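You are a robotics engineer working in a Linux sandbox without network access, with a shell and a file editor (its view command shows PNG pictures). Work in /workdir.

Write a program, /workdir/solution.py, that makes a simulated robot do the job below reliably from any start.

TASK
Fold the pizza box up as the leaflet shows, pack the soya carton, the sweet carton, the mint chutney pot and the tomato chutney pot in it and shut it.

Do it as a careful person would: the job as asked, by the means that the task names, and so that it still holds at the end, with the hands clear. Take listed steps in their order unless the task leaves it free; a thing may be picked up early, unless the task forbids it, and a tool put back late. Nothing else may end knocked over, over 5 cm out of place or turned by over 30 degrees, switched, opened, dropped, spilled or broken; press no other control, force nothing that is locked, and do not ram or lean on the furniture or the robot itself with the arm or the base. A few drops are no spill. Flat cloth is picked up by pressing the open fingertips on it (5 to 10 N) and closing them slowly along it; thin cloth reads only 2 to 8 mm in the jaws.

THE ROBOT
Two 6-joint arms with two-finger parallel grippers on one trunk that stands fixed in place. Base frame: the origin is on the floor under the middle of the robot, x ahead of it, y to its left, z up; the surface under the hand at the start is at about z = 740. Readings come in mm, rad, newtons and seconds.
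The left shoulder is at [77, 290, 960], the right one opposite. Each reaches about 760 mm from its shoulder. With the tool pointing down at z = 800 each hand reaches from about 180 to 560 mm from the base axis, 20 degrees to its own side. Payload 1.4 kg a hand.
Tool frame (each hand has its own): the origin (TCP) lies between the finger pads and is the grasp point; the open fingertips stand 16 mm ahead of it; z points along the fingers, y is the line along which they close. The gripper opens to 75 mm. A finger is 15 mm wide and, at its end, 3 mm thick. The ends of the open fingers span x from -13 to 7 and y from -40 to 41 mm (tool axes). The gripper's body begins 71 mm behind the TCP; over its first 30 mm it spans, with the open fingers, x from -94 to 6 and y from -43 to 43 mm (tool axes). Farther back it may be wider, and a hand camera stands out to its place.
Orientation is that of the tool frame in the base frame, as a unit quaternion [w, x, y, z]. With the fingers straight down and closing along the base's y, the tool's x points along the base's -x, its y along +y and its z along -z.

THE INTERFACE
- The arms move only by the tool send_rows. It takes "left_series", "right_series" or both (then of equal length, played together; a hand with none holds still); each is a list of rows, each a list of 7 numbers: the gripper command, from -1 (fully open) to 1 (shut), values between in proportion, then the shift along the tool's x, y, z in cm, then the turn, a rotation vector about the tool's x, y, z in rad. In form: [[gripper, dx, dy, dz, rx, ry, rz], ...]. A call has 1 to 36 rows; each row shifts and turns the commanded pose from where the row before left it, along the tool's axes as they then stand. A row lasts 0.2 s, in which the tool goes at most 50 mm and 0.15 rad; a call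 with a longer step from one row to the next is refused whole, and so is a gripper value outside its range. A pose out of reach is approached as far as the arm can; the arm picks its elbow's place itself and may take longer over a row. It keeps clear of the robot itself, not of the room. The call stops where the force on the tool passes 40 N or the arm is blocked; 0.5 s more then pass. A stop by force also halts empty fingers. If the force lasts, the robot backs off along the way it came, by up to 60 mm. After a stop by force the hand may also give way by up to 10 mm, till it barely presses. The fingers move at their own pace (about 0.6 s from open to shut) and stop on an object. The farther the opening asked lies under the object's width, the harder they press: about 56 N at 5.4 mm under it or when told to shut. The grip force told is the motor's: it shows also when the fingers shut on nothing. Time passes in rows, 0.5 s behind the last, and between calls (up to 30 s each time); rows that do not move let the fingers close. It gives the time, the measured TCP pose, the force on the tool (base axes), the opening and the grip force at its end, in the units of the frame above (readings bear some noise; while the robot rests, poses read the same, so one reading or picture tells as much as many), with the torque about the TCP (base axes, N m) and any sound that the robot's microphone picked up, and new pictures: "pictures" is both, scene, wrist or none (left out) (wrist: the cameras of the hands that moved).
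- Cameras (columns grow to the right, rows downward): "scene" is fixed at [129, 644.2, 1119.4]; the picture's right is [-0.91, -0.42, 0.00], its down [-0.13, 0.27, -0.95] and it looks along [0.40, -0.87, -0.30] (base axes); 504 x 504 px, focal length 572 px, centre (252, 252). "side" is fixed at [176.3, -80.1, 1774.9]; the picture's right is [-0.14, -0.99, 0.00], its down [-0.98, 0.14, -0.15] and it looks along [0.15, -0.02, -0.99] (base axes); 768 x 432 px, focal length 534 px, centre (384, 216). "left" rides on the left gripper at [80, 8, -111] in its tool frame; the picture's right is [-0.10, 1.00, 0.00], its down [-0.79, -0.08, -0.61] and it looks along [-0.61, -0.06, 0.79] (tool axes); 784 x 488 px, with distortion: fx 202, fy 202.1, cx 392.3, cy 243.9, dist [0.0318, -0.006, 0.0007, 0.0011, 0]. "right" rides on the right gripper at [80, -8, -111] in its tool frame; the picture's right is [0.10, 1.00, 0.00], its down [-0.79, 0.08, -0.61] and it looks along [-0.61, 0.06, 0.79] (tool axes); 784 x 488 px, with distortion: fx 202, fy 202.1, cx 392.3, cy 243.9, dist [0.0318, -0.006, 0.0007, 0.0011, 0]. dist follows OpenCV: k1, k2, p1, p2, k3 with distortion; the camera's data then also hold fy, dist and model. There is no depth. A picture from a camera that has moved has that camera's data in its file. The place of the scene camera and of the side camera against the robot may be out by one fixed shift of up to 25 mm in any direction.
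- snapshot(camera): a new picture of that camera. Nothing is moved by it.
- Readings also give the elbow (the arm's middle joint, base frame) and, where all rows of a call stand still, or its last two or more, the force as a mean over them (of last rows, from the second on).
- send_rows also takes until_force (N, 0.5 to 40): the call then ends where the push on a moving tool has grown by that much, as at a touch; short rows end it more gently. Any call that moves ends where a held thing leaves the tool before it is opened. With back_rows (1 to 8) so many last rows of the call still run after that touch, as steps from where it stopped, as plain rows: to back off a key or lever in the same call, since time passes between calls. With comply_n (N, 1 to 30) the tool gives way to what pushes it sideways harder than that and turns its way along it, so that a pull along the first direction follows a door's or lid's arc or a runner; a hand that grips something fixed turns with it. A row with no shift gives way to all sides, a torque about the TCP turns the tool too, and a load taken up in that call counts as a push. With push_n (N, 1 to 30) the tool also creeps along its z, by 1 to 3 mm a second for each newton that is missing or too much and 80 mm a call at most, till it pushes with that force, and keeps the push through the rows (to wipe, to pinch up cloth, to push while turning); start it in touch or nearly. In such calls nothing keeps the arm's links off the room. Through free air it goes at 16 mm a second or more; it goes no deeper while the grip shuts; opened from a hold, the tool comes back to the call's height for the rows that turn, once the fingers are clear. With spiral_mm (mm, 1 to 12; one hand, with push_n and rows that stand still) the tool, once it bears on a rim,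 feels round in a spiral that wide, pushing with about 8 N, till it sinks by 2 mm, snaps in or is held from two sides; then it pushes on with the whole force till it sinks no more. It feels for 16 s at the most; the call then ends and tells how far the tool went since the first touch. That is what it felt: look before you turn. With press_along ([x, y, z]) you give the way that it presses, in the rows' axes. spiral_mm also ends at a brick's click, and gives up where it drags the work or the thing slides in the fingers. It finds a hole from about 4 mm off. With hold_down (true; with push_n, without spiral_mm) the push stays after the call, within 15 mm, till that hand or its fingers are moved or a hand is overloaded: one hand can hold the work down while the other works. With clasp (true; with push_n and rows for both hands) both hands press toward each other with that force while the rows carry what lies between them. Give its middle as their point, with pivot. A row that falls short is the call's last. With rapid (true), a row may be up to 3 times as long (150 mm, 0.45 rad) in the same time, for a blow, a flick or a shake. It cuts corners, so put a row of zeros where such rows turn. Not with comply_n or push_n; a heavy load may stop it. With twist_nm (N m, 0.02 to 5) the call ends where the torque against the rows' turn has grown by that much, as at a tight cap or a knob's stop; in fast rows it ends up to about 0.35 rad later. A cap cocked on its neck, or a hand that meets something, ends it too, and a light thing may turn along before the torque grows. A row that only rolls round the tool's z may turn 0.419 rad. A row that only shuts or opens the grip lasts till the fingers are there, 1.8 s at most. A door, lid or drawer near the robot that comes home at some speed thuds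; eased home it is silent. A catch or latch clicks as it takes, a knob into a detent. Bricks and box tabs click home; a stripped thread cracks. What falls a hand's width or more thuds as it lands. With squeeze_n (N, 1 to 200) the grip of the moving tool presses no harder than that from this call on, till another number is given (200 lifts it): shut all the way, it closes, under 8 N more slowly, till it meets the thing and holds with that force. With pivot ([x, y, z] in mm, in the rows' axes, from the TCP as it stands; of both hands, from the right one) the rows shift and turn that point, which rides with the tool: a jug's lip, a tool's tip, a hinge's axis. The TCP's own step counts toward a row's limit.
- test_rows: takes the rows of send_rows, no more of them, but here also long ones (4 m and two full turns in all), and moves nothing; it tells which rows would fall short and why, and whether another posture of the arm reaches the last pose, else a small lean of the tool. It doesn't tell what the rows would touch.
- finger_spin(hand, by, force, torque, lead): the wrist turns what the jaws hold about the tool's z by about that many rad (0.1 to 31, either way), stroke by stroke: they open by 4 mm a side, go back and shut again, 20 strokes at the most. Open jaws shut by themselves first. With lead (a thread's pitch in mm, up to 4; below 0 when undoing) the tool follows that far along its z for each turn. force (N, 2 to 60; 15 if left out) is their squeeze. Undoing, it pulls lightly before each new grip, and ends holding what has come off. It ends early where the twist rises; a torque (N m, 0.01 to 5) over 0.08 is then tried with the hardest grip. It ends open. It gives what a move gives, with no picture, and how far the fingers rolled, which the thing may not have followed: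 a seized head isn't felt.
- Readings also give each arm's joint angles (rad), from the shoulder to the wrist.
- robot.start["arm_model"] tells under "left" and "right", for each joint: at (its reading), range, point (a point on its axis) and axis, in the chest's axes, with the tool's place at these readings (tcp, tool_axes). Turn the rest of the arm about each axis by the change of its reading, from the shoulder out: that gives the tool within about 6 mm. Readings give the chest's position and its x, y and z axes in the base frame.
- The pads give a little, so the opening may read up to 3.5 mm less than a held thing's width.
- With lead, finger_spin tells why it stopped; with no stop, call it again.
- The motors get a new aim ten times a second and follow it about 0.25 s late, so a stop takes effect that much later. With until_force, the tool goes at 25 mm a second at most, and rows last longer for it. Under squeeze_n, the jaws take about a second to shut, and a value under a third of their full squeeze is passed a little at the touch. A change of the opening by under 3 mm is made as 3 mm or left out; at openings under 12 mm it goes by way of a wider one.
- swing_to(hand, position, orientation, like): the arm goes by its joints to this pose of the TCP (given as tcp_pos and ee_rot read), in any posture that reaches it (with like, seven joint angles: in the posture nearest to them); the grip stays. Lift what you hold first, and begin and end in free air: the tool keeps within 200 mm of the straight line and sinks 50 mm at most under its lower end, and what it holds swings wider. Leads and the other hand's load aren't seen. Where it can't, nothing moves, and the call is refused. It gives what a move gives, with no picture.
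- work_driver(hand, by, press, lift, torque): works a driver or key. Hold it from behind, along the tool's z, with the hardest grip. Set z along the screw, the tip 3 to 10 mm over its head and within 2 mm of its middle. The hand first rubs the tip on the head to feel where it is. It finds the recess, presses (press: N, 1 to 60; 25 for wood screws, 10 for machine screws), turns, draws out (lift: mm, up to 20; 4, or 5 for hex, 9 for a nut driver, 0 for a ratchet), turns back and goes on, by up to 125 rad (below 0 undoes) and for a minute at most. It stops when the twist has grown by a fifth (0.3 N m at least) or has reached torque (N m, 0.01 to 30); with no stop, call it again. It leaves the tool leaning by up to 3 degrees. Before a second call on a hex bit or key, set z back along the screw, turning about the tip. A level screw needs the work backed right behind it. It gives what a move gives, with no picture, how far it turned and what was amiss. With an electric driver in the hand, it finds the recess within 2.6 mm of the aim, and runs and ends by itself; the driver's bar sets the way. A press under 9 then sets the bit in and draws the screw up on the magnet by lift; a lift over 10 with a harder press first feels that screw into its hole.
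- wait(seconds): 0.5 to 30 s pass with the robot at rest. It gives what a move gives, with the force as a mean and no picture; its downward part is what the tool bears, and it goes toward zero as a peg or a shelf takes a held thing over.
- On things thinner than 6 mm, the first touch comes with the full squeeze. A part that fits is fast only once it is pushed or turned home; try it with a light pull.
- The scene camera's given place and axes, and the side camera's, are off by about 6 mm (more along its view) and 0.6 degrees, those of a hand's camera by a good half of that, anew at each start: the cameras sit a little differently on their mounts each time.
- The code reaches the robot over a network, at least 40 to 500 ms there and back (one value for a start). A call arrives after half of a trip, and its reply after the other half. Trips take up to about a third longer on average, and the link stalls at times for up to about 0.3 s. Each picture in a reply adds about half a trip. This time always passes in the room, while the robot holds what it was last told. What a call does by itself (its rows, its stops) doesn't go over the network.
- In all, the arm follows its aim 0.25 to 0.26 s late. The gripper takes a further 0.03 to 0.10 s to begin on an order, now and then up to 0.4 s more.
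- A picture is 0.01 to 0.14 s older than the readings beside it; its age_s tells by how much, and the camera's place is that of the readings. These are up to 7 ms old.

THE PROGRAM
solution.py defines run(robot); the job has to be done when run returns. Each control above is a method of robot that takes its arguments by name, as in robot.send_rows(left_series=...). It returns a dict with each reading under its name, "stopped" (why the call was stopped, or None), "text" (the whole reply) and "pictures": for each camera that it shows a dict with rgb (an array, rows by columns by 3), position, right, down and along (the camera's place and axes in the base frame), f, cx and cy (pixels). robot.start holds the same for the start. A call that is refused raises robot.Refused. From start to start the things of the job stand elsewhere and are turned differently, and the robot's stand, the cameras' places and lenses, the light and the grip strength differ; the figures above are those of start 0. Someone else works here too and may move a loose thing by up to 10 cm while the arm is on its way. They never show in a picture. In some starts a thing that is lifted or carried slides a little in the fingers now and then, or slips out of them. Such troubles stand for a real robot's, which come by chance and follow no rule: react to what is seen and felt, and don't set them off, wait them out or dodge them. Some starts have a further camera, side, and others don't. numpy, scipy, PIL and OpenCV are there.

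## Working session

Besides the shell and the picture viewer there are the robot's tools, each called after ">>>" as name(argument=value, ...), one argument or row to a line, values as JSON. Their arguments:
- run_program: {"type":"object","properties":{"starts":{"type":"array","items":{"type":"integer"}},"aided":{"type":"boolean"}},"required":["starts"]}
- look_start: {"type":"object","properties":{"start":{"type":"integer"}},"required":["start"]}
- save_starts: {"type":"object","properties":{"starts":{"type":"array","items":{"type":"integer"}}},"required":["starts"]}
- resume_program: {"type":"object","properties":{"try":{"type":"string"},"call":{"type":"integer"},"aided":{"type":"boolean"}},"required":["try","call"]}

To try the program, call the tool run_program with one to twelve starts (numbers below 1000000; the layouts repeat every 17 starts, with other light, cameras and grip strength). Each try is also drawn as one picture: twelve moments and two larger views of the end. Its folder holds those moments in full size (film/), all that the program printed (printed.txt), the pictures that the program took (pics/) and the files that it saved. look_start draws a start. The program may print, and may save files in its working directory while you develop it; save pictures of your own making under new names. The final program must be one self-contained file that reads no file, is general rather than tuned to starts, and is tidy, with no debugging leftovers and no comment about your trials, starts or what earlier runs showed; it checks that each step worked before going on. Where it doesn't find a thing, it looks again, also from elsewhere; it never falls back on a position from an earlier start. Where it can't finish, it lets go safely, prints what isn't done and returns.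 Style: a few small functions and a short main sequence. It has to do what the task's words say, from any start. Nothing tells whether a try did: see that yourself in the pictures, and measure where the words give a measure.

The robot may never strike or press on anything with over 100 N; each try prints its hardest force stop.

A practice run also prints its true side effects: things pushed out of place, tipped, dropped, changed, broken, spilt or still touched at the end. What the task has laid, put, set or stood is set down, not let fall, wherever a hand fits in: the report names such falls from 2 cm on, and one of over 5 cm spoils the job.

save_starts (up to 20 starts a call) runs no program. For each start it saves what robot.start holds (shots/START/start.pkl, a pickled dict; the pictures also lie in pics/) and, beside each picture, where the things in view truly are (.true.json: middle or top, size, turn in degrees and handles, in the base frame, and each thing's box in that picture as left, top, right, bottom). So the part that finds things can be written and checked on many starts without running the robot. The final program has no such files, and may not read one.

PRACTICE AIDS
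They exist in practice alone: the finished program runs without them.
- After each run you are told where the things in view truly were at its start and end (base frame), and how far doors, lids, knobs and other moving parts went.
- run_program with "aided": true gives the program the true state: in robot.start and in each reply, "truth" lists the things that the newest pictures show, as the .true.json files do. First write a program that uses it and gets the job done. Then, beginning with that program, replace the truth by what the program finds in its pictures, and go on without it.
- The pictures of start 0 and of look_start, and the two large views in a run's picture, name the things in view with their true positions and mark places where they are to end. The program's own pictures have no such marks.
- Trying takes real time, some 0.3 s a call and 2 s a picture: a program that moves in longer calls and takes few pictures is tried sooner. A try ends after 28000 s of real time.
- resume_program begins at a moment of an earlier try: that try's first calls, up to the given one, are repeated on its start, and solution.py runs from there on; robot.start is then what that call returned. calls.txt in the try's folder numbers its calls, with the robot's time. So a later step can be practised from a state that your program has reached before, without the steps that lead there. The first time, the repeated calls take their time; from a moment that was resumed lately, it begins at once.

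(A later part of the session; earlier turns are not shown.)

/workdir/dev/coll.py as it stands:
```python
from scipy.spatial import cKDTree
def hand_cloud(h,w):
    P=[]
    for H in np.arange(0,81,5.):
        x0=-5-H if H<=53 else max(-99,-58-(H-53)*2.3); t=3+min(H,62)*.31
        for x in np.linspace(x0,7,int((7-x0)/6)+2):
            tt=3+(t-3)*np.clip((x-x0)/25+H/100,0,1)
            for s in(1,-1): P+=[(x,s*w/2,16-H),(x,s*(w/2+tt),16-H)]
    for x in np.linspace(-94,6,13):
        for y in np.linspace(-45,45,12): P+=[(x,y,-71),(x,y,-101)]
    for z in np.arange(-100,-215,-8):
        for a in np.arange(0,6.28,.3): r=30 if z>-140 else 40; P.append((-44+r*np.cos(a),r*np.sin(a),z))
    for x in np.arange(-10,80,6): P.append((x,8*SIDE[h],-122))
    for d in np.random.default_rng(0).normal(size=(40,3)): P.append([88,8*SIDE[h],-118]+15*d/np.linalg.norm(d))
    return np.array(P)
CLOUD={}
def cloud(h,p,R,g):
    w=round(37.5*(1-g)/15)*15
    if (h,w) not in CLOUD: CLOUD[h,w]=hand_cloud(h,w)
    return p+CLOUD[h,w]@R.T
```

```bash
cd /workdir && cat src/i_items.py src/e_arm.py
```

```text
# ---------------------------------------------------------------- finding the snacks

BOARD = 8.0                 # the thickness of the board on which the snacks are served
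GRAIN, PATTERN = 1.5, 38    # mm per pixel of the views in which snacks are sought, and half a pattern's width in pixels


class Snack(NamedTuple):
    """A carton has a white label in a coloured border, a pot a coloured disc in a white rim; label holds their half sizes."""
    name: str
    size: tuple
    label: tuple
    hues: tuple
    place: tuple            # x, y and the heading of the hand in the box frame

    @property
    def round(self):
        return self.size[0] == self.size[1]

    def outline(self, grow=0.0):
        a, b = vec(*self.label) + grow
        if self.round:
            return a * vec(*[(c, s, 0) for s, c in map(sincos, range(0, 360, 9))])
        corners = vec((a, b, 0), (-a, b, 0), (-a, -b, 0), (a, -b, 0))
        return np.vstack([np.linspace(p, q, 10, endpoint=False) for p, q in zip(corners, np.roll(corners, -1, 0))])


SNACKS = (Snack('soya carton', (100, 52, 32), (44.5, 20.5), (15, 64), (-45, 28, -90)),
          Snack('sweet carton', (72, 42, 24), (31.8, 16.8), (65, 95), (27, 46, 0)),
          Snack('mint chutney pot', (46, 46, 30), (20, 20), (100, 190), (5, -37, 0)),
          Snack('tomato chutney pot', (46, 46, 30), (20, 20), (-60, 34), (45, -3, -118)))


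def colour_share(colours, hues, pale=0.25):
    """How fully, from 0 to 1, colours are of a hue; what is paler than `pale` doesn't count."""
    red, green, blue = np.moveaxis(np.log(colours + 4), -1, 0)
    chroma = red - green - 0.05 + 1j * (green - blue - 0.08)
    hue = np.degrees(np.angle(chroma))
    return (((hue - hues[0]) % 360 < hues[1] - hues[0]) * np.clip((np.abs(chroma) / pale - 1) / 2, 0, 1)).astype(np.float32)


def band(snack, yaw, inner, outer, part=range(40)):
    """A pattern that takes the mean between two outlines of a snack's top, along some or all of their points."""
    edges = [snack.outline(grow).take(part, 0, mode='wrap') for grow in (outer, inner)]
    pattern = np.zeros((2 * PATTERN + 1,) * 2, np.float32)
    for value, edge in zip((1, 0), edges if len(part) == 40 else [np.vstack([edges[0], edges[1][::-1]])]):
        cv2.fillPoly(pattern, [np.round(((edge @ rz(-yaw))[:, :2] / GRAIN + PATTERN) * 16).astype(np.int32)], value, shift=4)
    return pattern / pattern.sum()


def mean_over(values, pattern):
    return cv2.matchTemplate(values, pattern, cv2.TM_CCORR)


def pot_likeness(snack, colours):
    """How much each place of a view from above looks like a pot; its lid may glare, so that the thin white rim counts most."""
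    ridge = cv2.morphologyEx(np.log(colours.min(2) + 10), cv2.MORPH_TOPHAT, cv2.getStructuringElement(cv2.MORPH_ELLIPSE, (7, 7)))
    rim = mean_over(np.clip(ridge / 0.2, 0, 1), band(snack, 0, 0, 2.5) - band(snack, 0, -5, -2.5))
    yield 0, rim * np.clip(1.5 * mean_over(colour_share(colours, snack.hues, 0.08), band(snack, 0, -20, -1)), 0, 1)


def carton_likeness(snack, colours):
    """For each heading, how much each place of a view from above looks like a carton; the label's two faintest edges count."""
    light, share, pale = np.log(colours.min(2) + 10), colour_share(colours, snack.hues, 0.15), 1 - colour_share(colours, (0, 360), 0.3)
    for yaw in range(0, 180, 6):
        edges = np.sort([mean_over(light, band(snack, yaw, -4, -1.5, side) - band(snack, yaw, 1.5, 3.5, side))
                         for side in (range(first, first + 11) for first in range(0, 40, 10))], 0)
        yield yaw, (np.tanh(edges[:2] / 0.4).mean(0) * np.tanh(2 * mean_over(share, band(snack, yaw, -0.3, 3)))
                    * mean_over(pale, band(snack, yaw, -13, -3)))


def spot(snack, picture, camera, around, radius):
    """The middle of a snack's top and its heading, near a point that lies at the top's height; None if it isn't there."""
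    likeness = pot_likeness if snack.round else carton_likeness
    grid, best = table_grid(-radius - 60, radius + 60, -radius - 60, radius + 60, GRAIN, 0) + around, (0,)
    for yaw, scores in likeness(snack, colours_at(picture, project(picture, camera, grid))):
        _, score, _, (column, row) = cv2.minMaxLoc(scores)
        best = max(best, (score, *grid[row + PATTERN, column + PATTERN], yaw))
    SCORE[0] = best[0]  #dev
    return vec(*best[1:]) if best[0] > 0.46 else None


def fit_top(snack, picture, camera, found):
    """Refines what spot found on the label's edge, whose size also tells the height."""
    def cost(change):
        middle = found[:3] + vec(*change[:2], 0) + change[2] * (found[:3] - camera[0]) / (found[2] - camera[0][2])
        rings = vec(snack.outline(1.6), snack.outline(-1.6)) @ rz(-found[3] - change[3]) + middle
        outside, inside = colours_at(picture, project(picture, camera, rings))[..., 2].mean(1)
        return (inside - outside if snack.round else outside - inside), vec(*middle, found[3] + change[3])

    simplex = np.vstack([np.zeros(4), np.diag([1.0, 1.0, 4.0, 2.0])])
    return cost(minimize(lambda change: cost(change)[0], np.zeros(4), method='Nelder-Mead',
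                         options=dict(initial_simplex=simplex, xatol=0.05, fatol=0.02)).x)[1]


SCORE = [0, 0]  #dev
# ---------------------------------------------------------------- the arms

GIVE = 1 / vec(80, 80, 80, 10, 10, 10)          # rad per N m by which each motor gives way
FLEX = vec(1, 1, 1.7, 6, 6, 6) / 1000           # rad per N m by which each joint bends, unseen by its motor
STICKING = vec(6, 12, 13, 8, 7, 7) / 1000       # rad by which each joint trails its command
WRIST_TORQUE = 3.3                              # N m that the wrist bears without being taken for blocked
OPEN = 75.0
NO_FORCE = np.zeros(3)
TABLE_EDGE = 262.0          # beyond this x there is always table
SHELF = (192, 865)          # the robot's own shelf ends before this x and below this z; no command may enter it
HAND_CORNERS = vec((103, 0, -100), *[(x, s * y, z) for x, y, z in ((7, 26, -55), (-99, 15, -65), (-60, 15, -35), (-30, 8, -10))
                                     for s in (1, -1)])      # with the jaws shut


class Aim(NamedTuple):
    """A true TCP pose, the jaws' opening (None keeps it) and the force to exert at the tool point `at`; base frame."""
    p: np.ndarray
    R: np.ndarray
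    jaws: float = None
    force: np.ndarray = NO_FORCE
    at: np.ndarray = TIP

    def shifted(self, shift):
        return self._replace(p=self.p + shift)


def tip_at(point, R, jaws=None):
    return Aim(vec(*point) - R @ TIP, R, jaws)


def shelf_gap(p, R, jaws):
    """How far a hand stays ahead of the robot's shelf."""
    corners = p + (HAND_CORNERS + np.sign(HAND_CORNERS) * jaws / 2 * EY) @ R.T
    return min(corners[corners[:, 2] < SHELF[1], 0], default=np.inf) - SHELF[0]


class Arm:
    """Moves one soft arm to true poses: it allows for the arm's flaws, its friction and its give under a load."""

    def __init__(self, job, hand):
        self.job, self.world, self.hand = job, job.world, hand
        self.lag = np.array([-STICKING, STICKING])
        self.slack, self.jaws, self.force, self.at = np.zeros(6), OPEN, NO_FORCE, TIP
        self.meant, self.command = self.joints, None
        self.home = Aim(vec(250, 420 * SIDE[hand], 985), down(180 + 15 * SIDE[hand]), OPEN)

    @property
    def joints(self):
        return inverse(self.hand, *reading(self.job.reply, self.hand))[0]

    @property
    def width(self):
        return self.job.reply[self.hand + '_gripper_width']

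    @property
    def grip(self):
        return self.job.reply[self.hand + '_grip_force']

    def torques(self, q, force, lever):
        return forward(self.hand, q)[2].T @ np.r_[force, np.cross(lever, force)] / 1000

    def pose(self, q=None):
        """The true TCP pose at some joint readings of the unloaded arm, or else now."""
        if q is None:
            q = self.joints - FLEX * self.torques(self.joints, self.force, reading(self.job.reply, self.hand)[1] @ self.at)
        return self.world.tool(self.hand, q, self.slack[0])

    def point(self, on=TIP):
        """Where a point of the tool is, in the box frame."""
        p, R = self.pose()
        return (p + R @ on - self.world.origin) @ self.world.axes

    def solve(self, p, R):
        """The joint readings at a true pose, and their margin."""
        shift, turn = np.zeros(3), np.eye(3)
        for _ in range(4):
            q, margin = inverse(self.hand, p + shift, turn @ R)
            (p_read, R_read), (p_true, R_true) = forward(self.hand, q)[:2], self.pose(q)
            shift, turn = p_read - p_true, R_read @ R_true.T
        return q, margin

    def margin(self, *aims):
        return min(self.solve(aim.p, aim.R)[1] for aim in aims)

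    def ease(self, *aims):
        """The least margin at some aims, with the robot's shelf counted in."""
        solved = [(*self.solve(aim.p, aim.R), OPEN if aim.jaws is None else aim.jaws) for aim in aims]
        return min(min(margin, 0.1 + shelf_gap(*self.pose(q), jaws) / 80) for q, margin, jaws in solved)

    def swing(self, aim):
        """Goes to an aim through free air, whatever was commanded before."""
        q = self.solve(aim.p, aim.R)[0]
        self.slack = np.clip((q - self.joints) / STICKING, -1, 1)
        self.meant, self.force, self.command = q, NO_FORCE, forward(self.hand, q)[:2]
        self.job.call('swing_to', hand=self.hand, position=self.command[0].tolist(),
                      orientation=np.roll(Rotation.from_matrix(self.command[1]).as_quat(), 1).tolist(), like=np.insert(q, 2, 0).tolist())

    def rows_to(self, q, jaws, force, lever):
        """The rows that take the command on, so that the joints will read q under this force."""
        self.slack = np.clip(self.slack + 2 * (q - self.meant) / STICKING, -1, 1)
        for _ in range(4):
            p, R, _ = forward(self.hand, q + self.lag.mean(0) + self.slack * (self.lag[1] - self.lag[0]) / 2
                              + (GIVE + FLEX) * self.torques(q, force, lever))
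            too_near = -shelf_gap(p, R, jaws)
            if too_near < 1:
                break
            force = force + too_near / 7 * EX
        p0, R0 = self.command
        turn = rotvec_of(R0.T @ R)
        count = int(max(np.linalg.norm(p - p0) / 49, np.linalg.norm(turn) / 0.149)) + 1
        self.meant, self.command = q, (p, R)
        return [[float(np.clip(1 - 2 * jaws / OPEN, -1, 1)), *((p - p0) @ R0 @ spin(turn * i / count) / count / 10).tolist(),
                 *(turn / count).tolist()] for i in range(count)]

    def plan(self, aim, step, turn, by_joints):
        """The rows to an aim, in a straight line for the tool point that it names, or else by the joints."""
        (p0, R0), q0, jaws0, force0, at0 = self.pose(self.meant), self.meant, self.jaws, self.force, self.at
        q1 = self.solve(aim.p, aim.R)[0]
        aim = aim._replace(force=aim.force / max(1, np.abs(self.torques(q1, aim.force, aim.R @ aim.at)[3:]).max() / WRIST_TORQUE))
        self.jaws, self.force, self.at = jaws0 if aim.jaws is None else aim.jaws, aim.force, aim.at
        start, end, whole = p0 + R0 @ aim.at, aim.p + aim.R @ aim.at, rotvec_of(R0.T @ aim.R)
        load = np.linalg.norm(aim.force - force0) + np.linalg.norm(np.cross(R0 @ (aim.at - at0), force0)) / 100
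        count = 1 + int(max(np.linalg.norm(aim.p - p0) / step, np.linalg.norm(whole) / turn, load / 3,
                            by_joints * np.abs(q1 - q0).max() / turn))
        rows = []
        for share in np.arange(1, count + 1) / count:
            R = R0 @ spin(share * whole)
            q = q0 + share * (q1 - q0) if by_joints else self.solve(start + share * (end - start) - R @ aim.at, R)[0]
            jaws, force, at = (old + share * (new - old) for old, new in ((jaws0, self.jaws), (force0, aim.force), (at0, aim.at)))
            rows += self.rows_to(q, jaws, force, R @ at)
            check_hands(self, q)  #dev
        return rows

    def send(self, rows, **options):
        """Plays rows. A stop resets the commands of both hands, so the other hand then takes up its press again."""
        reply = self.job.call('send_rows', **{self.hand + '_series': rows}, **options)
        if reply['stopped']:
            other = self.job.left if self.hand == 'right' else self.job.right
            self.meant, self.force, self.command, other.command = self.joints, NO_FORCE, reading(reply, self.hand), reading(reply, other.hand)
            if other.force.any():
                other.send([row for share in np.linspace(0.2, 1, 5)
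                            for row in other.rows_to(other.meant, other.jaws, share * other.force, other.command[1] @ other.at)])
            raise Stopped(reply['stopped'])
        return reply

    def move(self, *aims, step=35, turn=0.11, by_joints=False, free=False, rest=0, **options):
        """Moves through aims; free says that nothing is touched at the end, so that the friction can be learnt."""
        if self.margin(*aims) < 0:
            raise Stuck(f'the {self.hand} hand cannot reach {aims[-1].p.round()}')
        before = self.joints
        if (aims[0].jaws or 0) > self.width:
            self.jaws = max(self.jaws, self.width)
        rows = [row for aim in aims for row in self.plan(aim, step, turn, by_joints)]
        rows += [[rows[-1][0], 0, 0, 0, 0, 0, 0]] * rest
        pictures = options.pop('pictures', 'none')
        for first in range(0, len(rows), 36):
            reply = self.send(rows[first:first + 36], pictures=pictures if first + 36 >= len(rows) else 'none', **options)
            astray = first + 36 >= len(rows) and np.linalg.norm(self.pose()[0] - aims[-1].p) > 60
            if astray or any('out of reach' in key for key in reply):
                self.swing(Aim(*self.pose()))
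                raise Stopped(f'the {self.hand} hand fell short')
        if free:
            self.learn_friction(before)

    def work_jaws(self, opening, squeeze=200):
        """Opens or shuts the jaws without moving the arm, and tells their width then."""
        self.jaws = opening
        self.send([[1 - 2 * opening / OPEN, 0, 0, 0, 0, 0, 0]], squeeze_n=squeeze)
        return self.width

    def learn_friction(self, before):
        trail = inverse(self.hand, *self.command)[0] - self.joints
        for joint, (way, moved) in enumerate(zip(self.slack, self.joints - before)):
            end = int(way > 0)
            if abs(way) > 0.95 and (way * moved > 0.003 or way * trail[joint] > way * self.lag[end, joint]):
                self.lag[end, joint] = np.clip(trail[joint], -0.04, 0.04)

    def settle(self, aim, tolerance=1.0):
        """Creeps up on an aim in free air."""
        for _ in range(4):
            p, R = self.pose()
            if np.linalg.norm(p + R @ aim.at - aim.p - aim.R @ aim.at) < tolerance:
                break
            error = self.solve(aim.p, aim.R)[0] - self.joints
            self.slack = np.where(np.abs(error) > 0.002, np.sign(error), self.slack)
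            self.move(aim, free=True)

    def follow(self, *aims, **options):
        """Moves through aims one by one; card that slips through the jaws ends a call, which is then taken up again."""
        for aim in aims:
            for last in (False, False, True):
                try:
                    self.move(aim, **options)
                    break
                except Stopped as stop:
                    if last or 'left the tool' not in str(stop):
                        raise

    def bear_down(self, aim, tolerance=9.0, **options):
        """Moves to an aim, and pushes down harder while the hand stays above it; tells whether it got there."""
        for extra in (0, 3, 6, 9):
            self.follow(aim._replace(force=aim.force - extra * EZ), **options)
            p, R = self.pose()
            if (p + R @ aim.at - aim.p - aim.R @ aim.at)[2] < tolerance:
                return True
        return False

    def above(self, aim, height):
        """The aim over another at a height of the TCP; the hand leans toward or from its shoulder only as far as its reach demands."""
        inward = rz(heading(links(self.hand)[0][1] - aim.p))
        ways = [aim._replace(p=vec(*aim.p[:2], height), R=inward @ ry(lean) @ inward.T @ aim.R) for lean in sorted(range(-24, 45, 4), key=abs)]
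        return next((way for way in ways if self.margin(way) > 0.01), ways[0])

    def travel(self, aim, height=TABLE + 130, **options):
        """Up to a height of the TCP, over to an aim and down to it."""
        lifted = [self.above(stop, height) for stop in (Aim(*self.pose(self.meant)), aim) if stop.p[2] < height - 1]
        self.move(*lifted, aim, by_joints=True, free=True, turn=0.14, **options)

    def withdraw(self, jaws=OPEN, height=TABLE + 90):
        """Lets go and rises along the fingers; the hand turns toward its posture at home only as far as its reach demands."""
        p, R = self.pose()
        self.meant = self.joints
        self.send(self.plan(Aim(p, R, jaws), 35, 0.11, False), squeeze_n=200)
        rise, turn = max(0, height - p[2]), rotvec_of(R.T @ self.home.R)
        ways = [Aim(p + rise * way, R @ spin(share * turn), jaws) for share in np.linspace(0, 0.5, 11) for way in (R[:, 2] / R[2, 2], EZ)]
        self.move(max(ways, key=lambda way: min(self.ease(way), 0.03)), step=15, free=True)

    def park(self):
        self.travel(self.home)

    def picture(self, aim=None, **options):
        """A picture of the hand's camera, from an aim or from where it is."""
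        if aim is None:
            reply = self.job.robot.snapshot(camera=self.hand)
        else:
            self.travel(aim, rest=2, pictures='wrist', **options)
            reply = self.job.reply
        return labelled(reply['pictures'][self.hand], self.hand, self.job.reply, self.slack[0])


class Job:
    """The robot, its last readings and what is known of the box and the snacks."""

    def __init__(self, robot):
        self.robot, self.reply, self.world = robot, robot.start, World()
        self.snacks, self.towel, self.table_edge, self.rolled, self.clicks = {}, None, TABLE_EDGE, False, 0
        self.left, self.right = Arm(self, 'left'), Arm(self, 'right')

    def call(self, control, **arguments):
        try:
            self.reply = getattr(self.robot, control)(**arguments)
        except self.robot.Refused as refusal:
            raise Stuck(f'the robot refused a move: {refusal}') from refusal
        self.clicks += str(self.reply.get('heard')).count('click')
        return self.reply

    def aim(self, point, R, jaws=None, force=NO_FORCE, on=TIP, at=None):
        """The aim that puts the tool point `on` at a point; point, orientation and force are given in the box frame."""
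        origin, axes = self.world.origin, self.world.axes
        return Aim(origin + axes @ (vec(*point) - R @ on), axes @ R, jaws, axes @ vec(*force), on if at is None else at)
```

```bash
cd /workdir && cat lg; sed -n 1,60p tmp/lg.py; cat dev/harness.py
```

```text
#!/usr/bin/env python3
# lg run start from to hand creases...
exec(open('/workdir/tmp/lib.py').read())
run,st,a,b=map(int,sys.argv[1:5]); h={'r':'right','l':'left'}[sys.argv[5]]; want=sys.argv[6:]
AB={'right side':'side+','left side':'side-','right front ear':'fe+','left front ear':'fe-','right back ear':'be+','left back ear':'be-','front wall':'front','wall top':'top','inner wall':'inner','back wall':'back','right lid wing':'w+','left lid wing':'w-','lid flap':'flap'}
d=f'runs/{run:03d}_start{st}'; L=pickle.load(open(d+'/log.pkl','rb')); j=restore(run,'end',f'start{st}'); W=j.world; T={}; prev=None; OFF=vec(*eval(os.environ.get('OFF','0,0,0')))
for e in L:
    r=e['r']
    for t in r.get('truth') or []: n=t['name'].replace('pizza box ',''); T[AB.get(n,n)]=t
    if e['n']<=a and prev and prev['fn'][-1]=='look' and e['fn'][-1]!='look': B=T['pizza box']; OFF=e['box']-vec(*B['centre'][:2],B['yaw']%360)
    prev=e
    if a<=e['n']<=b and h+'_tcp_pos' in r and (os.environ.get('ALL') or e['fn'][0] not in('settle','travel')):
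        arm=getattr(j,h); j.reply=r; cmd,arm.force,arm.at,sl=e['cmd'][h]; arm.slack[0]=sl; p,R=arm.pose(); w=r[h+'_gripper_width']; B=T['pizza box']; A=rz(B['yaw']+OFF[2]); o=vec(*B['centre'][:2],740)+vec(*OFF[:2],0)
        f=lambda v:','.join('%.0f'%x for x in v).replace('-0','0')
        tips=' '.join(f(t) for t in sorted(((p+R@(TIP+k*w/2*EY)-o)@A for k in (-1,1)),key=lambda t:np.hypot(t[0],t[1]))) if os.environ.get('TWO') else f((p+R@TIP-o)@A)
        print(e['n'],e['fn'][e['fn'][0] in('stand','travel','bear_down')][:6],tips,'L',f(np.degrees(np.arcsin(-(A.T@R)[:2,2]))),'w%.0f g%.0f'%(w,r[h+'_grip_force']),'F',f(-vec(*r[h+'_force'])@A),'B',f([*B['centre'][:2],B['yaw']%360,B['tilt']]),*['%.0f'%T[n]['now'] if n in T else '?' for n in want])
import sys; sys.path.insert(0,'/workdir/dev')
from fit0 import *
np.set_printoptions(precision=1)
exec(open('dev/coll.py').read()); STATE=None; exec(open('dev/x.py').read())
run=glob.glob(f'runs/{int(sys.argv[1]):03d}_*')[0]; L={l['n']:l for l in pickle.load(open(run+'/log.pkl','rb'))}; h=sys.argv[4] if len(sys.argv)>4 else 'right'
for n in range(int(sys.argv[2]),int(sys.argv[3])+1):
    l=L[n]; r=l['r']
    if h+'_tcp_pos' not in r: continue
    x=X.__new__(X); x.__dict__.update(pickle.loads(l['state'])); x.r=r; w=x.w(h); p,R=x.pose(h); pr,Rr=x.ref[h][:2]
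    print(n,*[x.pt(h,(0,s*w/2,16)) for s in(-1,1)],'z',(x.B.T@R[:,2]*57.3)[:2],'ref',x.B.T@(pr+Rr@TIP-x.o),(x.B.T@Rr[:,2]*57.3)[:2],'x',(x.B.T@R[:,0])[:2].round(),'F',(x.B.T@r[h+'_force']).round(),'w',w)
import pickle
np.set_printoptions(precision=1, suppress=True, linewidth=170)
AB={'right side':'side+','left side':'side-','right front ear':'fe+','left front ear':'fe-','right back ear':'be+','left back ear':'be-','front wall':'front','wall top':'top','inner wall':'inner','back wall':'back','right lid wing':'w+','left lid wing':'w-','lid flap':'flap'}
def who():
    import sys; f=sys._getframe(); o=[]
    while f: o.append(f.f_code.co_name); f=f.f_back
    return [n for n in o if n not in('who','note','f','call','move','follow','send')][:4]
class Spy:
    def __init__(s,robot): s.r=robot; s.start=robot.start; s.Refused=robot.Refused; s.n=0; s.T={}; s.seen={}; s.near=99; s.cps={}; s.log=[]; s.job=None; s.note({k:v for k,v in robot.start.items() if 'hand' not in k})
    def note(s,r):
        for t in r.get('truth') or []: s.T[t['name'].replace('pizza box ','')]=t
        s.log.append(dict(n=s.n,cmd=s.job and {a.hand:(a.command,a.force,a.at,a.slack[0]) for a in(s.job.left,s.job.right)},box=s.job and s.job.world.state[:3].copy(),fn=who(),r={k:v for k,v in r.items() if k not in('pictures','text','arm_model')}))
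        for k,v in r.items():
            if not (k.startswith(('left_','right_','chest','stop')) or 'allow a turn' in k or k in('t','text','truth','pictures','arm_model','taken')): print('  ##',s.n,k,':',str(v)[:160])
        if r.get('stopped'): print('  ## stopped',s.n,r['stopped'][11:90])
    def __getattr__(s,name):
        def f(**k):
            r=getattr(s.r,name)(**k); s.n+=1; s.note(r); return r
        return f
    def news(s):
        o=''
        for n,t in s.T.items():
            if 'now' in t and abs(s.seen.get(n,0)-t['now'])>=.8: s.seen[n]=t['now']; o+=f" {AB.get(n,n)}={t['now']:.0f}"
        b=s.T.get('pizza box')
        if b:
            v=np.r_[b['centre'][:2],b['centre'][2]-741,b['yaw']%360,b['tilt']]
            if abs(v-s.seen.get('box',0)).max()>1.3: s.seen['box']=v; o+=' box(%s)'%','.join('%.0f'%a for a in v)
        if s.near<20: o+=f' near{s.near:.0f}'
        s.near=99; return o
SPY=None
def D(*a,quiet=False):
    if not (quiet and QUIET): print(SPY.n,*[round(float(x),1) if isinstance(x,(float,np.floating)) else x for x in a],SPY.news())
QUIET=True
def check_hands(arm,q):
    o=arm.job.left if arm.hand=='right' else arm.job.right; a,b=arm.pose(q),o.pose(o.meant)
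    if np.linalg.norm(a[0]-b[0])<330:
        d=cKDTree(cloud(o.hand,*b,1-o.jaws/37.5)).query(cloud(arm.hand,*a,1-arm.jaws/37.5),distance_upper_bound=60)[0].min(); SPY.near=min(SPY.near,d)
        if d<5: print(f'  ## hands {d:.0f}',arm.hand,a[0])
def cp(name):
    j=SPY.job; SPY.cps[name]=(SPY.n,pickle.dumps(dict(n=SPY.n,T=SPY.T,seen=SPY.seen,world=j.world.__dict__,snacks={k.name:v for k,v in j.snacks.items()},
        extra={k:v for k,v in j.__dict__.items() if k not in('robot','reply','world','left','right','snacks')},reply={k:v for k,v in j.reply.items() if k.startswith(('left','right'))},arms={a.hand:{k:v for k,v in a.__dict__.items() if k not in('job','world','home')} for a in(j.left,j.right)})))
def truepose(arm):
    W=arm.world; pic=arm.picture(); g=W.camera_at_box(pic,W.state)
    ch,_,sup=match_box(pic,g,np.diag(vec(8,8,8,.04,.04,.04)**2),W.angles,W.doubts,W.card_limit(pic)); pc,C=nudged(g,ch)
    m,M=nudged(pic['mount'],W.state[SLOTS[arm.hand]][-6:]); R=C@M.T; return pc-R@m,R,sum(sup.values())
def peek(cam='side'):
    SPY.snapshot(camera=cam); D('peek')
def run(robot):
    global SPY
    SPY=Spy(robot); st=STATE and min(map(pickle.loads,STATE),key=lambda s:sum(np.abs(vec(*s['reply'][k])-robot.start.get(k,0)).sum() for k in('left_tcp_pos','right_tcp_pos')))
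    if st: SPY.start={**st['reply'],**robot.start}
    j=SPY.job=Job(SPY)
    if st:
        SPY.n=st['n']; SPY.T={**st['T'],**SPY.T}; SPY.seen=st['seen']; j.world.__dict__.update(st['world']); j.__dict__.update(st['extra'])
        j.snacks={k:st['snacks'][k.name] for k in SNACKS if k.name in st.get('snacks',{})}
        for a in(j.left,j.right): a.__dict__.update(st['arms'][a.hand])
    try: experiment(j)
    except Exception:
        import traceback,sys; e=sys.exc_info(); print('EXC',repr(e[1])[:150],[f'{f.name}:{f.lineno}' for f in traceback.extract_tb(e[2])][1:])
    try: D('end t=%.0f'%j.reply.get('t',0)); cp('end'); pickle.dump(SPY.cps,open('cps.pkl','wb')); pickle.dump(SPY.log,open('log.pkl','wb')); pickle.dump(SNK,open('snk.pkl','wb'))
    except Exception as e: print('TAIL',repr(e)[:200])
    print('\n'*3000+' '*3000)
NEW=set()
_spot=spot; SNK=[]
def spot(snack,p,cam,*a):
    if 'kept' not in p and all(s.name in SPY.T for s in SNACKS):
        p['kept']=1; SNK.append(dict(fn=who()[2][:6],n=SPY.n,pic={**{k:v for k,v in p.items() if k not in('rgb','smooth')},'jpg':cv2.imencode('.webp',p['rgb'],[cv2.IMWRITE_WEBP_QUALITY,101])[1]},cam=cam,T=[SPY.T[s.name] for s in SNACKS]))
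    return _spot(snack,p,cam,*a)

def true_item(snack):
    t=SPY.T.get(snack.name)
    return '' if not t else 'T(%.0f,%.0f,%.0f,%.0f t%.0f)'%(*t['centre'][:2],t['foot_top_z'][1],t['yaw']%180,t['tilt'])
```

```bash
cd /workdir && grep -n "" runs/099_start24/printed.txt | sed -n '1,400p' | grep -E "^[0-9]+:(48[0-9]|49[0-9]|5[0-7][0-9]) " | cut -c1-220 | head -40
```

```text
69:480 up  lid=1
70:481 lifted 2.9  lid=9
71:488 look 157/150 [ 360.9 -113.3  185.5] back:22 lid:2 wing+:86 wing-:80  lid=-1
72:488 === 7 raise the back wall t=942 
73:489 look 328/325 [ 360.2 -104.6  185.6] 
74:489 measure soya  None 0.14 T(484,93,780,95 t0) 
75:490 measure soya  [492.8  75.  775.2  93.1] 0.89 T(484,93,780,95 t0) 
76:497 grasp 51.1 10.5 
77:499 measure soya  [ 408.3 -127.   834.5   95.5] 0.62 T(407,-111,836,97 t0)  back=24
78:499 over slid [-0.2  2.7 -5.1] 51.1 
79:514 down [-0.9  0.1 -1.4] 
80:517 look 340/338 [ 359.7 -104.9  185.5] 
81:517 measure soya  [ 409.5 -128.   771.    95.6] 0.95 T(405,-112,775,97 t0) 
82:517 measure sweet None 0.01 T(563,100,772,95 t0) 
83:518 measure sweet [565.6  81.1 773.5  93.2] 0.86 T(563,100,772,95 t0) 
84:529 grasp 41.4 7.9 
87:534 look 316/312 [ 360.  -105.6  185.5] 
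88:534 measure soya  [ 409.5 -127.9  771.2   95.5] 0.95 T(405,-112,775,97 t0) 
89:534 measure sweet None 0.00 T(466,7,775,130 t8) 
90:535 measure sweet [452.3 -33.3 758.5 141.9] 0.76 T(466,7,775,130 t8) 
91:536 measure sweet [474.6  -7.8 764.1 124.4] 0.74 T(466,7,775,130 t8) 
92:537 measure sweet [473.4 -13.4 760.7 128.2] 0.64 T(466,7,775,130 t8) 
93:548 grasp 41.8 12.6  side-=92 box(345,-104,0,192,0)
94:550 measure sweet None 0.33 T(334,-142,830,6 t9)  back=22
95:550 over slid [0. 0. 0.] 41.4 
96:551 look 282/270 [ 344.8 -114.3  190.1] 
97:552 measure sweet None 0.35 T(328,-153,841,11 t9) 
98:552 over slid [0. 0. 0.] 41.4 
99:569 down [ 2.6 -0.9  0.3] 
100:572 look 342/343 [ 345.9 -116.3  190. ] 
101:572 measure soya  [ 410.5 -130.5  771.9   99.7] 0.95 T(407,-115,775,102 t0) 
102:573 measure soya  [ 407.  -130.6  772.9  100. ] 0.93 T(407,-115,775,102 t0) 
```

```bash
cd /workdir && cat src/c_vision.py src/d_world.py
```

```text
# ---------------------------------------------------------------- pictures

CARD_OVER_TABLE = 0.26      # how much the card's log(red / blue) lies above the table's
UNSURE = 10.0               # a panel whose angle is in this much doubt is not used to place the box


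def project(picture, pose, points):
    """Pixels of points, seen by a camera at pose = (position, axes); nan for what lies out of its sight."""
    x, y, z = np.moveaxis((points - pose[0]) @ pose[1], -1, 0)
    z = np.where(z > 0.39 * np.hypot(x, y), z, np.nan)
    x, y = x / z, y / z
    k1, k2, p1, p2, k3 = picture.get('dist', np.zeros(5))
    r2 = x * x + y * y
    k = 1 + r2 * (k1 + r2 * (k2 + r2 * k3))
    x, y = x * k + 2 * p1 * x * y + p2 * (r2 + 2 * x * x), y * k + p1 * (r2 + 2 * y * y) + 2 * p2 * x * y
    return np.stack([picture['f'] * x + picture['cx'], picture.get('fy', picture['f']) * y + picture['cy']], -1) - 0.5


def colours_at(picture, pixels):
    """Smoothed colours at a grid of pixels; black outside the picture."""
    if 'smooth' not in picture:
        picture['smooth'] = cv2.GaussianBlur(picture['rgb'].astype(np.float32), (0, 0), 0.7)
    return cv2.remap(picture['smooth'], np.nan_to_num(pixels, nan=-9).astype(np.float32), None, cv2.INTER_LINEAR)


def brownness(colours):
    return np.log((colours[..., 0] + 4) / (colours[..., 2] + 4))


def table_grid(x0, x1, y0, y1, step, z):
    x, y = np.meshgrid(np.arange(x0, x1, step), np.arange(y0, y1, step))
    return np.dstack([x, y, np.full(x.shape, z)]).astype(float)


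def find_edges(picture, pixels, normals, reach, limit):
    """For each pixel, how far along its normal the card ends and the table begins; nan where no such edge is near."""
    steps = np.arange(-reach - 4, reach + 4.1, 0.5)
    colours = colours_at(picture, pixels[:, None] + steps[None, :, None] * normals[:, None])
    brown, green = brownness(colours), colours[..., 1]
    inside, outside = np.s_[:, 3:-13], np.s_[:, 13:-3]
    fits = (brown[inside] > limit) & (brown[outside] < limit) & (brown[outside] > limit - 0.3) & (green.min(1, keepdims=True) > 1) \
        & (green[outside] > 0.75 * green[inside]) & (green[inside] > 0.3 * green[outside])
    drop = np.where(fits, brown[inside] - brown[outside], 0)
    best = (np.minimum(drop, 0.3) * (1 - 0.3 * np.abs(steps[8:-8]) / reach)).argmax(1)
    rows, near = np.arange(len(best))[:, None], best[:, None] + np.arange(3, 14)
    window = colours[rows, near]
    slope = np.einsum('nkc,nc->nk', window[:, 2:] - window[:, :-2], window[:, -1] - window[:, 0]).clip(1e-3) ** 2
    return np.where(drop[rows[:, 0], best] > 0.14, np.sum(slope * steps[near[:, 1:-1]], 1) / slope.sum(1), np.nan)


def blurred_outline(picture, pose, angles):
    """For each sample of the box's outline at these crease angles: 0 where a picture has a sharp edge, up to 1 where it has none."""
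    _, _, points, outward = silhouette(angles, pose[0])
    across = colours_at(picture, project(picture, pose, points[:, None] + np.arange(-3, 2.1)[:, None] * outward[:, None]))
    return np.clip(1 - np.ptp(np.log(across + 10), 1).max(1) / 0.15, 0, 1)


def nudged(pose, change):
    return pose[0] + change[:3], spin(change[3:6]) @ pose[1]


def match_box(picture, pose, spread, angles, doubts, limit):
    """Fits the camera's pose (box frame, with covariance spread) and the crease angles to the box's outline.

    Returns the changes to both, their covariance and how many points of the outline were found.
    """
    size = 6 + len(angles)
    root = np.zeros((size, size))
    root[:6, :6], root[6:, 6:] = np.linalg.cholesky(spread), np.diag(doubts)
    state, sure = np.zeros(size), {'floor': True}
    for name, doubt in zip(CREASES, doubts):
        sure[name] = doubt < UNSURE and sure[PANELS[name].parent]
    for reach in (20, 12, 7, 4, 3):
        change = root @ state
        now = nudged(pose, change)
        index, face, points, outward = silhouette(angles + change[6:], now[0])
        pixels = project(picture, now, points)
        along = project(picture, now, points + np.cross(outward, points - now[0]) / 300) - pixels
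        normals = along[:, ::-1] * (1, -1) / np.linalg.norm(along, axis=1, keepdims=True)
        normals *= np.sign(np.sum(normals * (project(picture, now, points + outward) - pixels), 1))[:, None]
        edges = find_edges(picture, pixels, normals, reach, limit)
        found = np.isfinite(edges) & np.array(list(sure.values()))[EDGE_PANEL[index]]
        targets = (pixels + edges[:, None] * normals)[found]

        def misses(trial):
            change = root @ trial
            seen = project(picture, nudged(pose, change), edge_places(angles + change[6:], index[found], face[found]))
            return np.nan_to_num(np.sum((seen - targets) * normals[found], 1))

        def costs(trial):
            scale, miss = max(0.6, reach / 6), misses(trial)
            return np.concatenate([np.sign(miss) * np.sqrt(np.log1p((miss / scale) ** 2)), trial])

        fit = least_squares(costs, state, max_nfev=15)
        state = fit.x
    return root @ state, root @ np.linalg.inv(fit.jac.T @ fit.jac) @ root.T, int(np.sum(np.abs(misses(state)) < 1.2))


def fingertip_pixel(grey, guess):
    """The apex of the dark finger near a pixel: the middle of its topmost row that is four pixels wide."""
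    zoom, (left, top) = 4, np.round(guess - 16).astype(int)
    patch = cv2.resize(grey[top:top + 40, left:left + 32], None, fx=zoom, fy=zoom, interpolation=cv2.INTER_LINEAR)
    dark = patch < (np.percentile(patch, 3) + np.percentile(patch, 70)) / 2
    row = max(np.flatnonzero(dark.sum(1) < 4 * zoom), default=0)
    return vec(left, top) + (vec(np.flatnonzero(dark[row]).mean() if dark[row].any() else np.nan, row) + 0.5) / zoom - 0.5


# ---------------------------------------------------------------- what is known

APEX = vec(7, 39.2, 12.5)    # the tool point at which fingertip_pixel finds an open finger
SLOTS = {'left': np.s_[3:45], 'right': np.s_[45:87]}


class World:
    """A Kalman filter over the box's place and the flaws of both arms and their cameras, with the crease angles beside it."""

    def __init__(self):
        self.state, sigma = np.zeros(87), np.ones(87)
        for hand in SIDE:
            flaws = [np.r_[[2.0] * 3, 0.005 + 0.04 * np.abs(axis)] for axis, _ in links(hand)] + [vec(4, 4, 4, 0.008, 0.008, 0.008)]
            flaws[0][:3] = 5
            sigma[SLOTS[hand]] = np.ravel(flaws)
        self.spread = np.diag(sigma ** 2)
        self.angles, self.doubts = np.zeros(len(CREASES)), np.full(len(CREASES), 0.05)
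        self.limits = {}

    @property
    def origin(self):
        return vec(self.state[0], self.state[1], TABLE)

    @property
    def axes(self):
        return rz(self.state[2])

    def angle(self, crease):
        return self.angles[CREASES.index(crease)]

    def expect(self, crease, angle, doubt):
        self.angles[CREASES.index(crease)], self.doubts[CREASES.index(crease)] = angle, doubt
        NEW.add(crease)  #dev

    def loosen(self, shift=8.0, turn=3.0):
        """The box may have moved, and its raised panels a little."""
        self.doubts = np.maximum(self.doubts, 3.0 * (self.angles > 3))
        self.spread[:3], self.spread[:, :3] = 0, 0
        self.spread[:3, :3] = np.diag([shift, shift, turn]) ** 2

    def join_arms(self, places):
        """Shifts and turns the arms' bases so that the places where each found the box become one; their flaws are then final."""
        def base_flaw(hand, place):
            base, old, turn = links(hand)[0][1], self.state[SLOTS[hand]][:6], rz(place[2] - places[hand][2])
            return np.r_[vec(*place[:2], 0) + turn @ (base + old[:3] - vec(*places[hand][:2], 0)) - base, rotvec_of(turn @ spin(old[3:]))]

        self.state[:3] = least_squares(lambda place: np.ravel([base_flaw(hand, place) / (6, 6, 6, 1, 1, 0.045) for hand in SIDE]),
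                                       self.state[:3]).x
        for hand in SIDE:
            self.state[SLOTS[hand]][:6] = base_flaw(hand, self.state[:3])
        self.spread[3:], self.spread[:, 3:] = 0, 0

    def tool(self, hand, q, slack, state=None):
        """The true TCP pose at the joint readings q; slack tells to which side the shoulder's play was last taken up."""
        flaws = (self.state if state is None else state)[SLOTS[hand]].reshape(7, 6)
        weight = 8.6 * np.sin(q[1]) + 5.3 * np.sin(q[1] + q[2] - 0.24) + 1.5 * np.sin(q[1:4].sum())
        return forward(hand, q + vec(-0.0033 * slack, 0.0013 * (weight - 9), 0, 0, 0, 0), flaws)[:2]

    def camera(self, picture, state=None):
        """The true pose of the camera that took a picture."""
        flaw = (self.state if state is None else state)[SLOTS[picture['camera']]][-6:]
        position, axes = nudged(picture['mount'], flaw)
        p, R = self.tool(picture['camera'], picture['joints'], picture['slack'], state)
        return p + R @ position, R @ axes

    def camera_at_box(self, picture, state):
        position, axes = self.camera(picture, state)
        back = rz(-state[2])
        return back @ (position - vec(state[0], state[1], TABLE)), back @ axes

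    def slopes(self, measure, camera):
        """The Jacobian of a measure of the state that depends on the box and one camera."""
        value = measure(self.state)
        H = np.zeros((len(value), len(self.state)))
        for i in np.r_[0:3, SLOTS[camera]]:
            H[:, i] = (measure(self.state + 1e-4 * (np.arange(len(self.state)) == i)) - value) / 1e-4
        return H

    def learn_fingertips(self, pictures):
        """Ties a hand's camera to its open fingertips, from pictures with different backgrounds."""
        first = pictures[0]
        grey = np.max([cv2.GaussianBlur(picture['rgb'].astype(np.float32).mean(2), (0, 0), 0.5) for picture in pictures], 0)

        def apexes(state):
            return project(first, nudged(first['mount'], state[SLOTS[first['camera']]][-6:]), APEX * vec((1, 1, 1), (1, -1, 1))).ravel()

        miss = np.ravel([fingertip_pixel(grey, guess) for guess in apexes(self.state).reshape(2, 2)]) - apexes(self.state)
        if np.all(np.abs(miss) < 14):
            H = self.slopes(apexes, first['camera'])
            gain = self.spread @ H.T @ np.linalg.inv(H @ self.spread @ H.T + 0.4 ** 2 * np.eye(4))
            self.state, self.spread = self.state + gain @ miss, self.spread - gain @ H @ self.spread

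    def card_limit(self, picture):
        """The brownness that parts card from table in this camera's pictures."""
        if picture['camera'] not in self.limits:
            colours = colours_at(picture, project(picture, self.camera(picture), table_grid(220, 560, -560, 400, 4, TABLE)))
            lit = colours[..., 1] > 0.6 * np.percentile(colours[..., 1], 80)
            counts, bins = np.histogram(brownness(colours[lit]), np.arange(-0.3, 1.0, 0.02))
            counts = np.convolve(counts, [1, 2, 3, 2, 1], 'same')
            gap = round(CARD_OVER_TABLE / 0.02)
            self.limits[picture['camera']] = bins[np.argmax(counts[:-gap] * np.sqrt(counts[gap:]))] + 0.01 + CARD_OVER_TABLE / 2
        return self.limits[picture['camera']]

    def votes(self, picture, grid):
        """For points of the table: 1 where the picture shows card toward them, -1 where it doesn't, 0 where it can't tell."""
        colours = colours_at(picture, project(picture, self.camera(picture), grid))
        above = brownness(colours) - self.card_limit(picture)
        lit = colours[..., 1] > 0.45 * np.percentile(colours[..., 1][colours[..., 1] > 0], 80)
        return (lit * np.where((above > 0) & (above < 0.3), 1, -1)).astype(np.float32)

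    def search(self, picture, turns, reach=np.inf):
        """Puts the box where its shape best covers the card in a picture, trying these turns of it and shifts up to reach."""
        grid, patch = table_grid(-240, 1040, -880, 680, 4, TABLE), table_grid(-400, 400, -400, 400, 4, 0)
        sight = grid - self.camera(picture)[0]
        votes = self.votes(picture, grid) * (sight[..., 2] ** 2 / np.sum(sight ** 2, 2)).astype(np.float32)
        eye, places, best = self.camera_at_box(picture, self.state)[0], grid[100:-99, 100:-99, :2], (-np.inf,)
        near = (np.linalg.norm(places - self.state[:2], axis=2) < reach).astype(np.uint8)
        shape = hits_box(self.angles, eye, patch.reshape(-1, 3)).reshape(patch.shape[:2]).astype(np.float32)
        shape = 1.5 * shape - 0.5 * cv2.dilate(shape, np.ones((11, 11)))
        for yaw in self.state[2] + turns:
            turned = cv2.warpAffine(shape, cv2.getRotationMatrix2D((100, 100), -yaw, 1), shape.shape)
            _, score, _, (column, row) = cv2.minMaxLoc(cv2.matchTemplate(votes, turned, cv2.TM_CCORR), near)
            best = max(best, (score, *places[row, column], yaw))
        self.state[:3] = best[1:]
        self.loosen(25, 6)

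    def read_creases(self, picture):
        """Gives each crease in doubt the angle at which the box's shape best covers the card in a picture and ends at sharp edges."""
        patch, pose = table_grid(-260, 260, -300, 420, 4, 0), self.camera_at_box(picture, self.state)
        votes = self.votes(picture, self.origin + patch @ self.axes.T).ravel()
        rays, votes = patch.reshape(-1, 3)[votes != 0], votes[votes != 0]
        for i in np.flatnonzero(self.doubts >= UNSURE):
            tries = np.arange(max(0, self.angles[i] - 2.5 * self.doubts[i]), self.angles[i] + 2.5 * self.doubts[i], 3.0)
            shapes = np.where(np.arange(len(CREASES)) == i, tries[:, None], self.angles)
            scores = [votes[hits_box(shape, pose[0], rays)].sum() - 30 * blurred_outline(picture, pose, shape).sum() for shape in shapes]
            self.angles[i], self.doubts[i] = tries[np.argmax(scores - ((tries - self.angles[i]) / self.doubts[i]) ** 2)], 4.0

    def see(self, picture, least):
        """Updates everything from the box's outline in a picture; gives the count of its points found, or 0 if they are too few."""
        def away_from(pose):
            def measure(state):
                position, axes = self.camera_at_box(picture, state)
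                return np.r_[position - pose[0], rotvec_of(axes @ pose[1].T)]
            return measure

        noise = np.diag(vec(0.7, 0.7, 0.7, 0.0025, 0.0025, 0.0025) ** 2)
        guess = self.camera_at_box(picture, self.state)
        H = self.slopes(away_from(guess), picture['camera'])
        before = H @ self.spread @ H.T + noise
        change, after, support = match_box(picture, guess, before, self.angles, self.doubts, self.card_limit(picture))
        if support < least:
            return 0
        start, measure = self.state, away_from(nudged(guess, change))
        for _ in range(3):
            H = self.slopes(measure, picture['camera'])
            gain = self.spread @ H.T @ np.linalg.inv(H @ self.spread @ H.T + noise)
            self.state = start + gain @ (H @ (self.state - start) - measure(self.state))
        settled = np.eye(len(start)) - gain @ H
        self.spread = settled @ self.spread @ settled.T + gain @ (noise + after[:6, :6]) @ gain.T
        self.angles, self.doubts = self.angles + change[6:], np.sqrt(np.diag(after)[6:])
        return support

    def has_stayed(self, picture):
        """Whether a picture shows what little it shows of the box's outline where that was."""
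        now = deepcopy(self)
        now.loosen(5, 2)
        return now.see(picture, 30) > 0 and np.linalg.norm(now.state[:3] - self.state[:3]) < 7

    def locate(self, picture, least):
        """Finds the box again, where it was or where its shape suggests, and then the creases in doubt; tells whether it did."""
        stayed, moved = deepcopy(self), deepcopy(self)
        stayed.loosen(12, 4)
        moved.search(picture, np.arange(-24, 25, 4.0), 150)
        here, there = stayed.see(picture, least), moved.see(picture, least)
        SCORE[:] = here, there  #dev
        if here or there:
            vars(self).update(vars(stayed if here > 0.9 * there else moved))
            if self.doubts.max() >= UNSURE:
                self.read_creases(picture)
                self.see(picture, least)
        return bool(here or there)


def labelled(picture, camera, reply, slack=0.0):
    """A picture with what World needs to know of it: its camera, that camera's mount and the arm's joints."""
    position = vec(*picture['position'])
    u, _, vt = np.linalg.svd(vec(picture['right'], picture['down'], picture['along']).T)
    p, R = reading(reply, camera)
    return dict(picture, camera=camera, mount=((position - p) @ R, R.T @ u @ vt), joints=inverse(camera, p, R)[0], slack=slack)
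```

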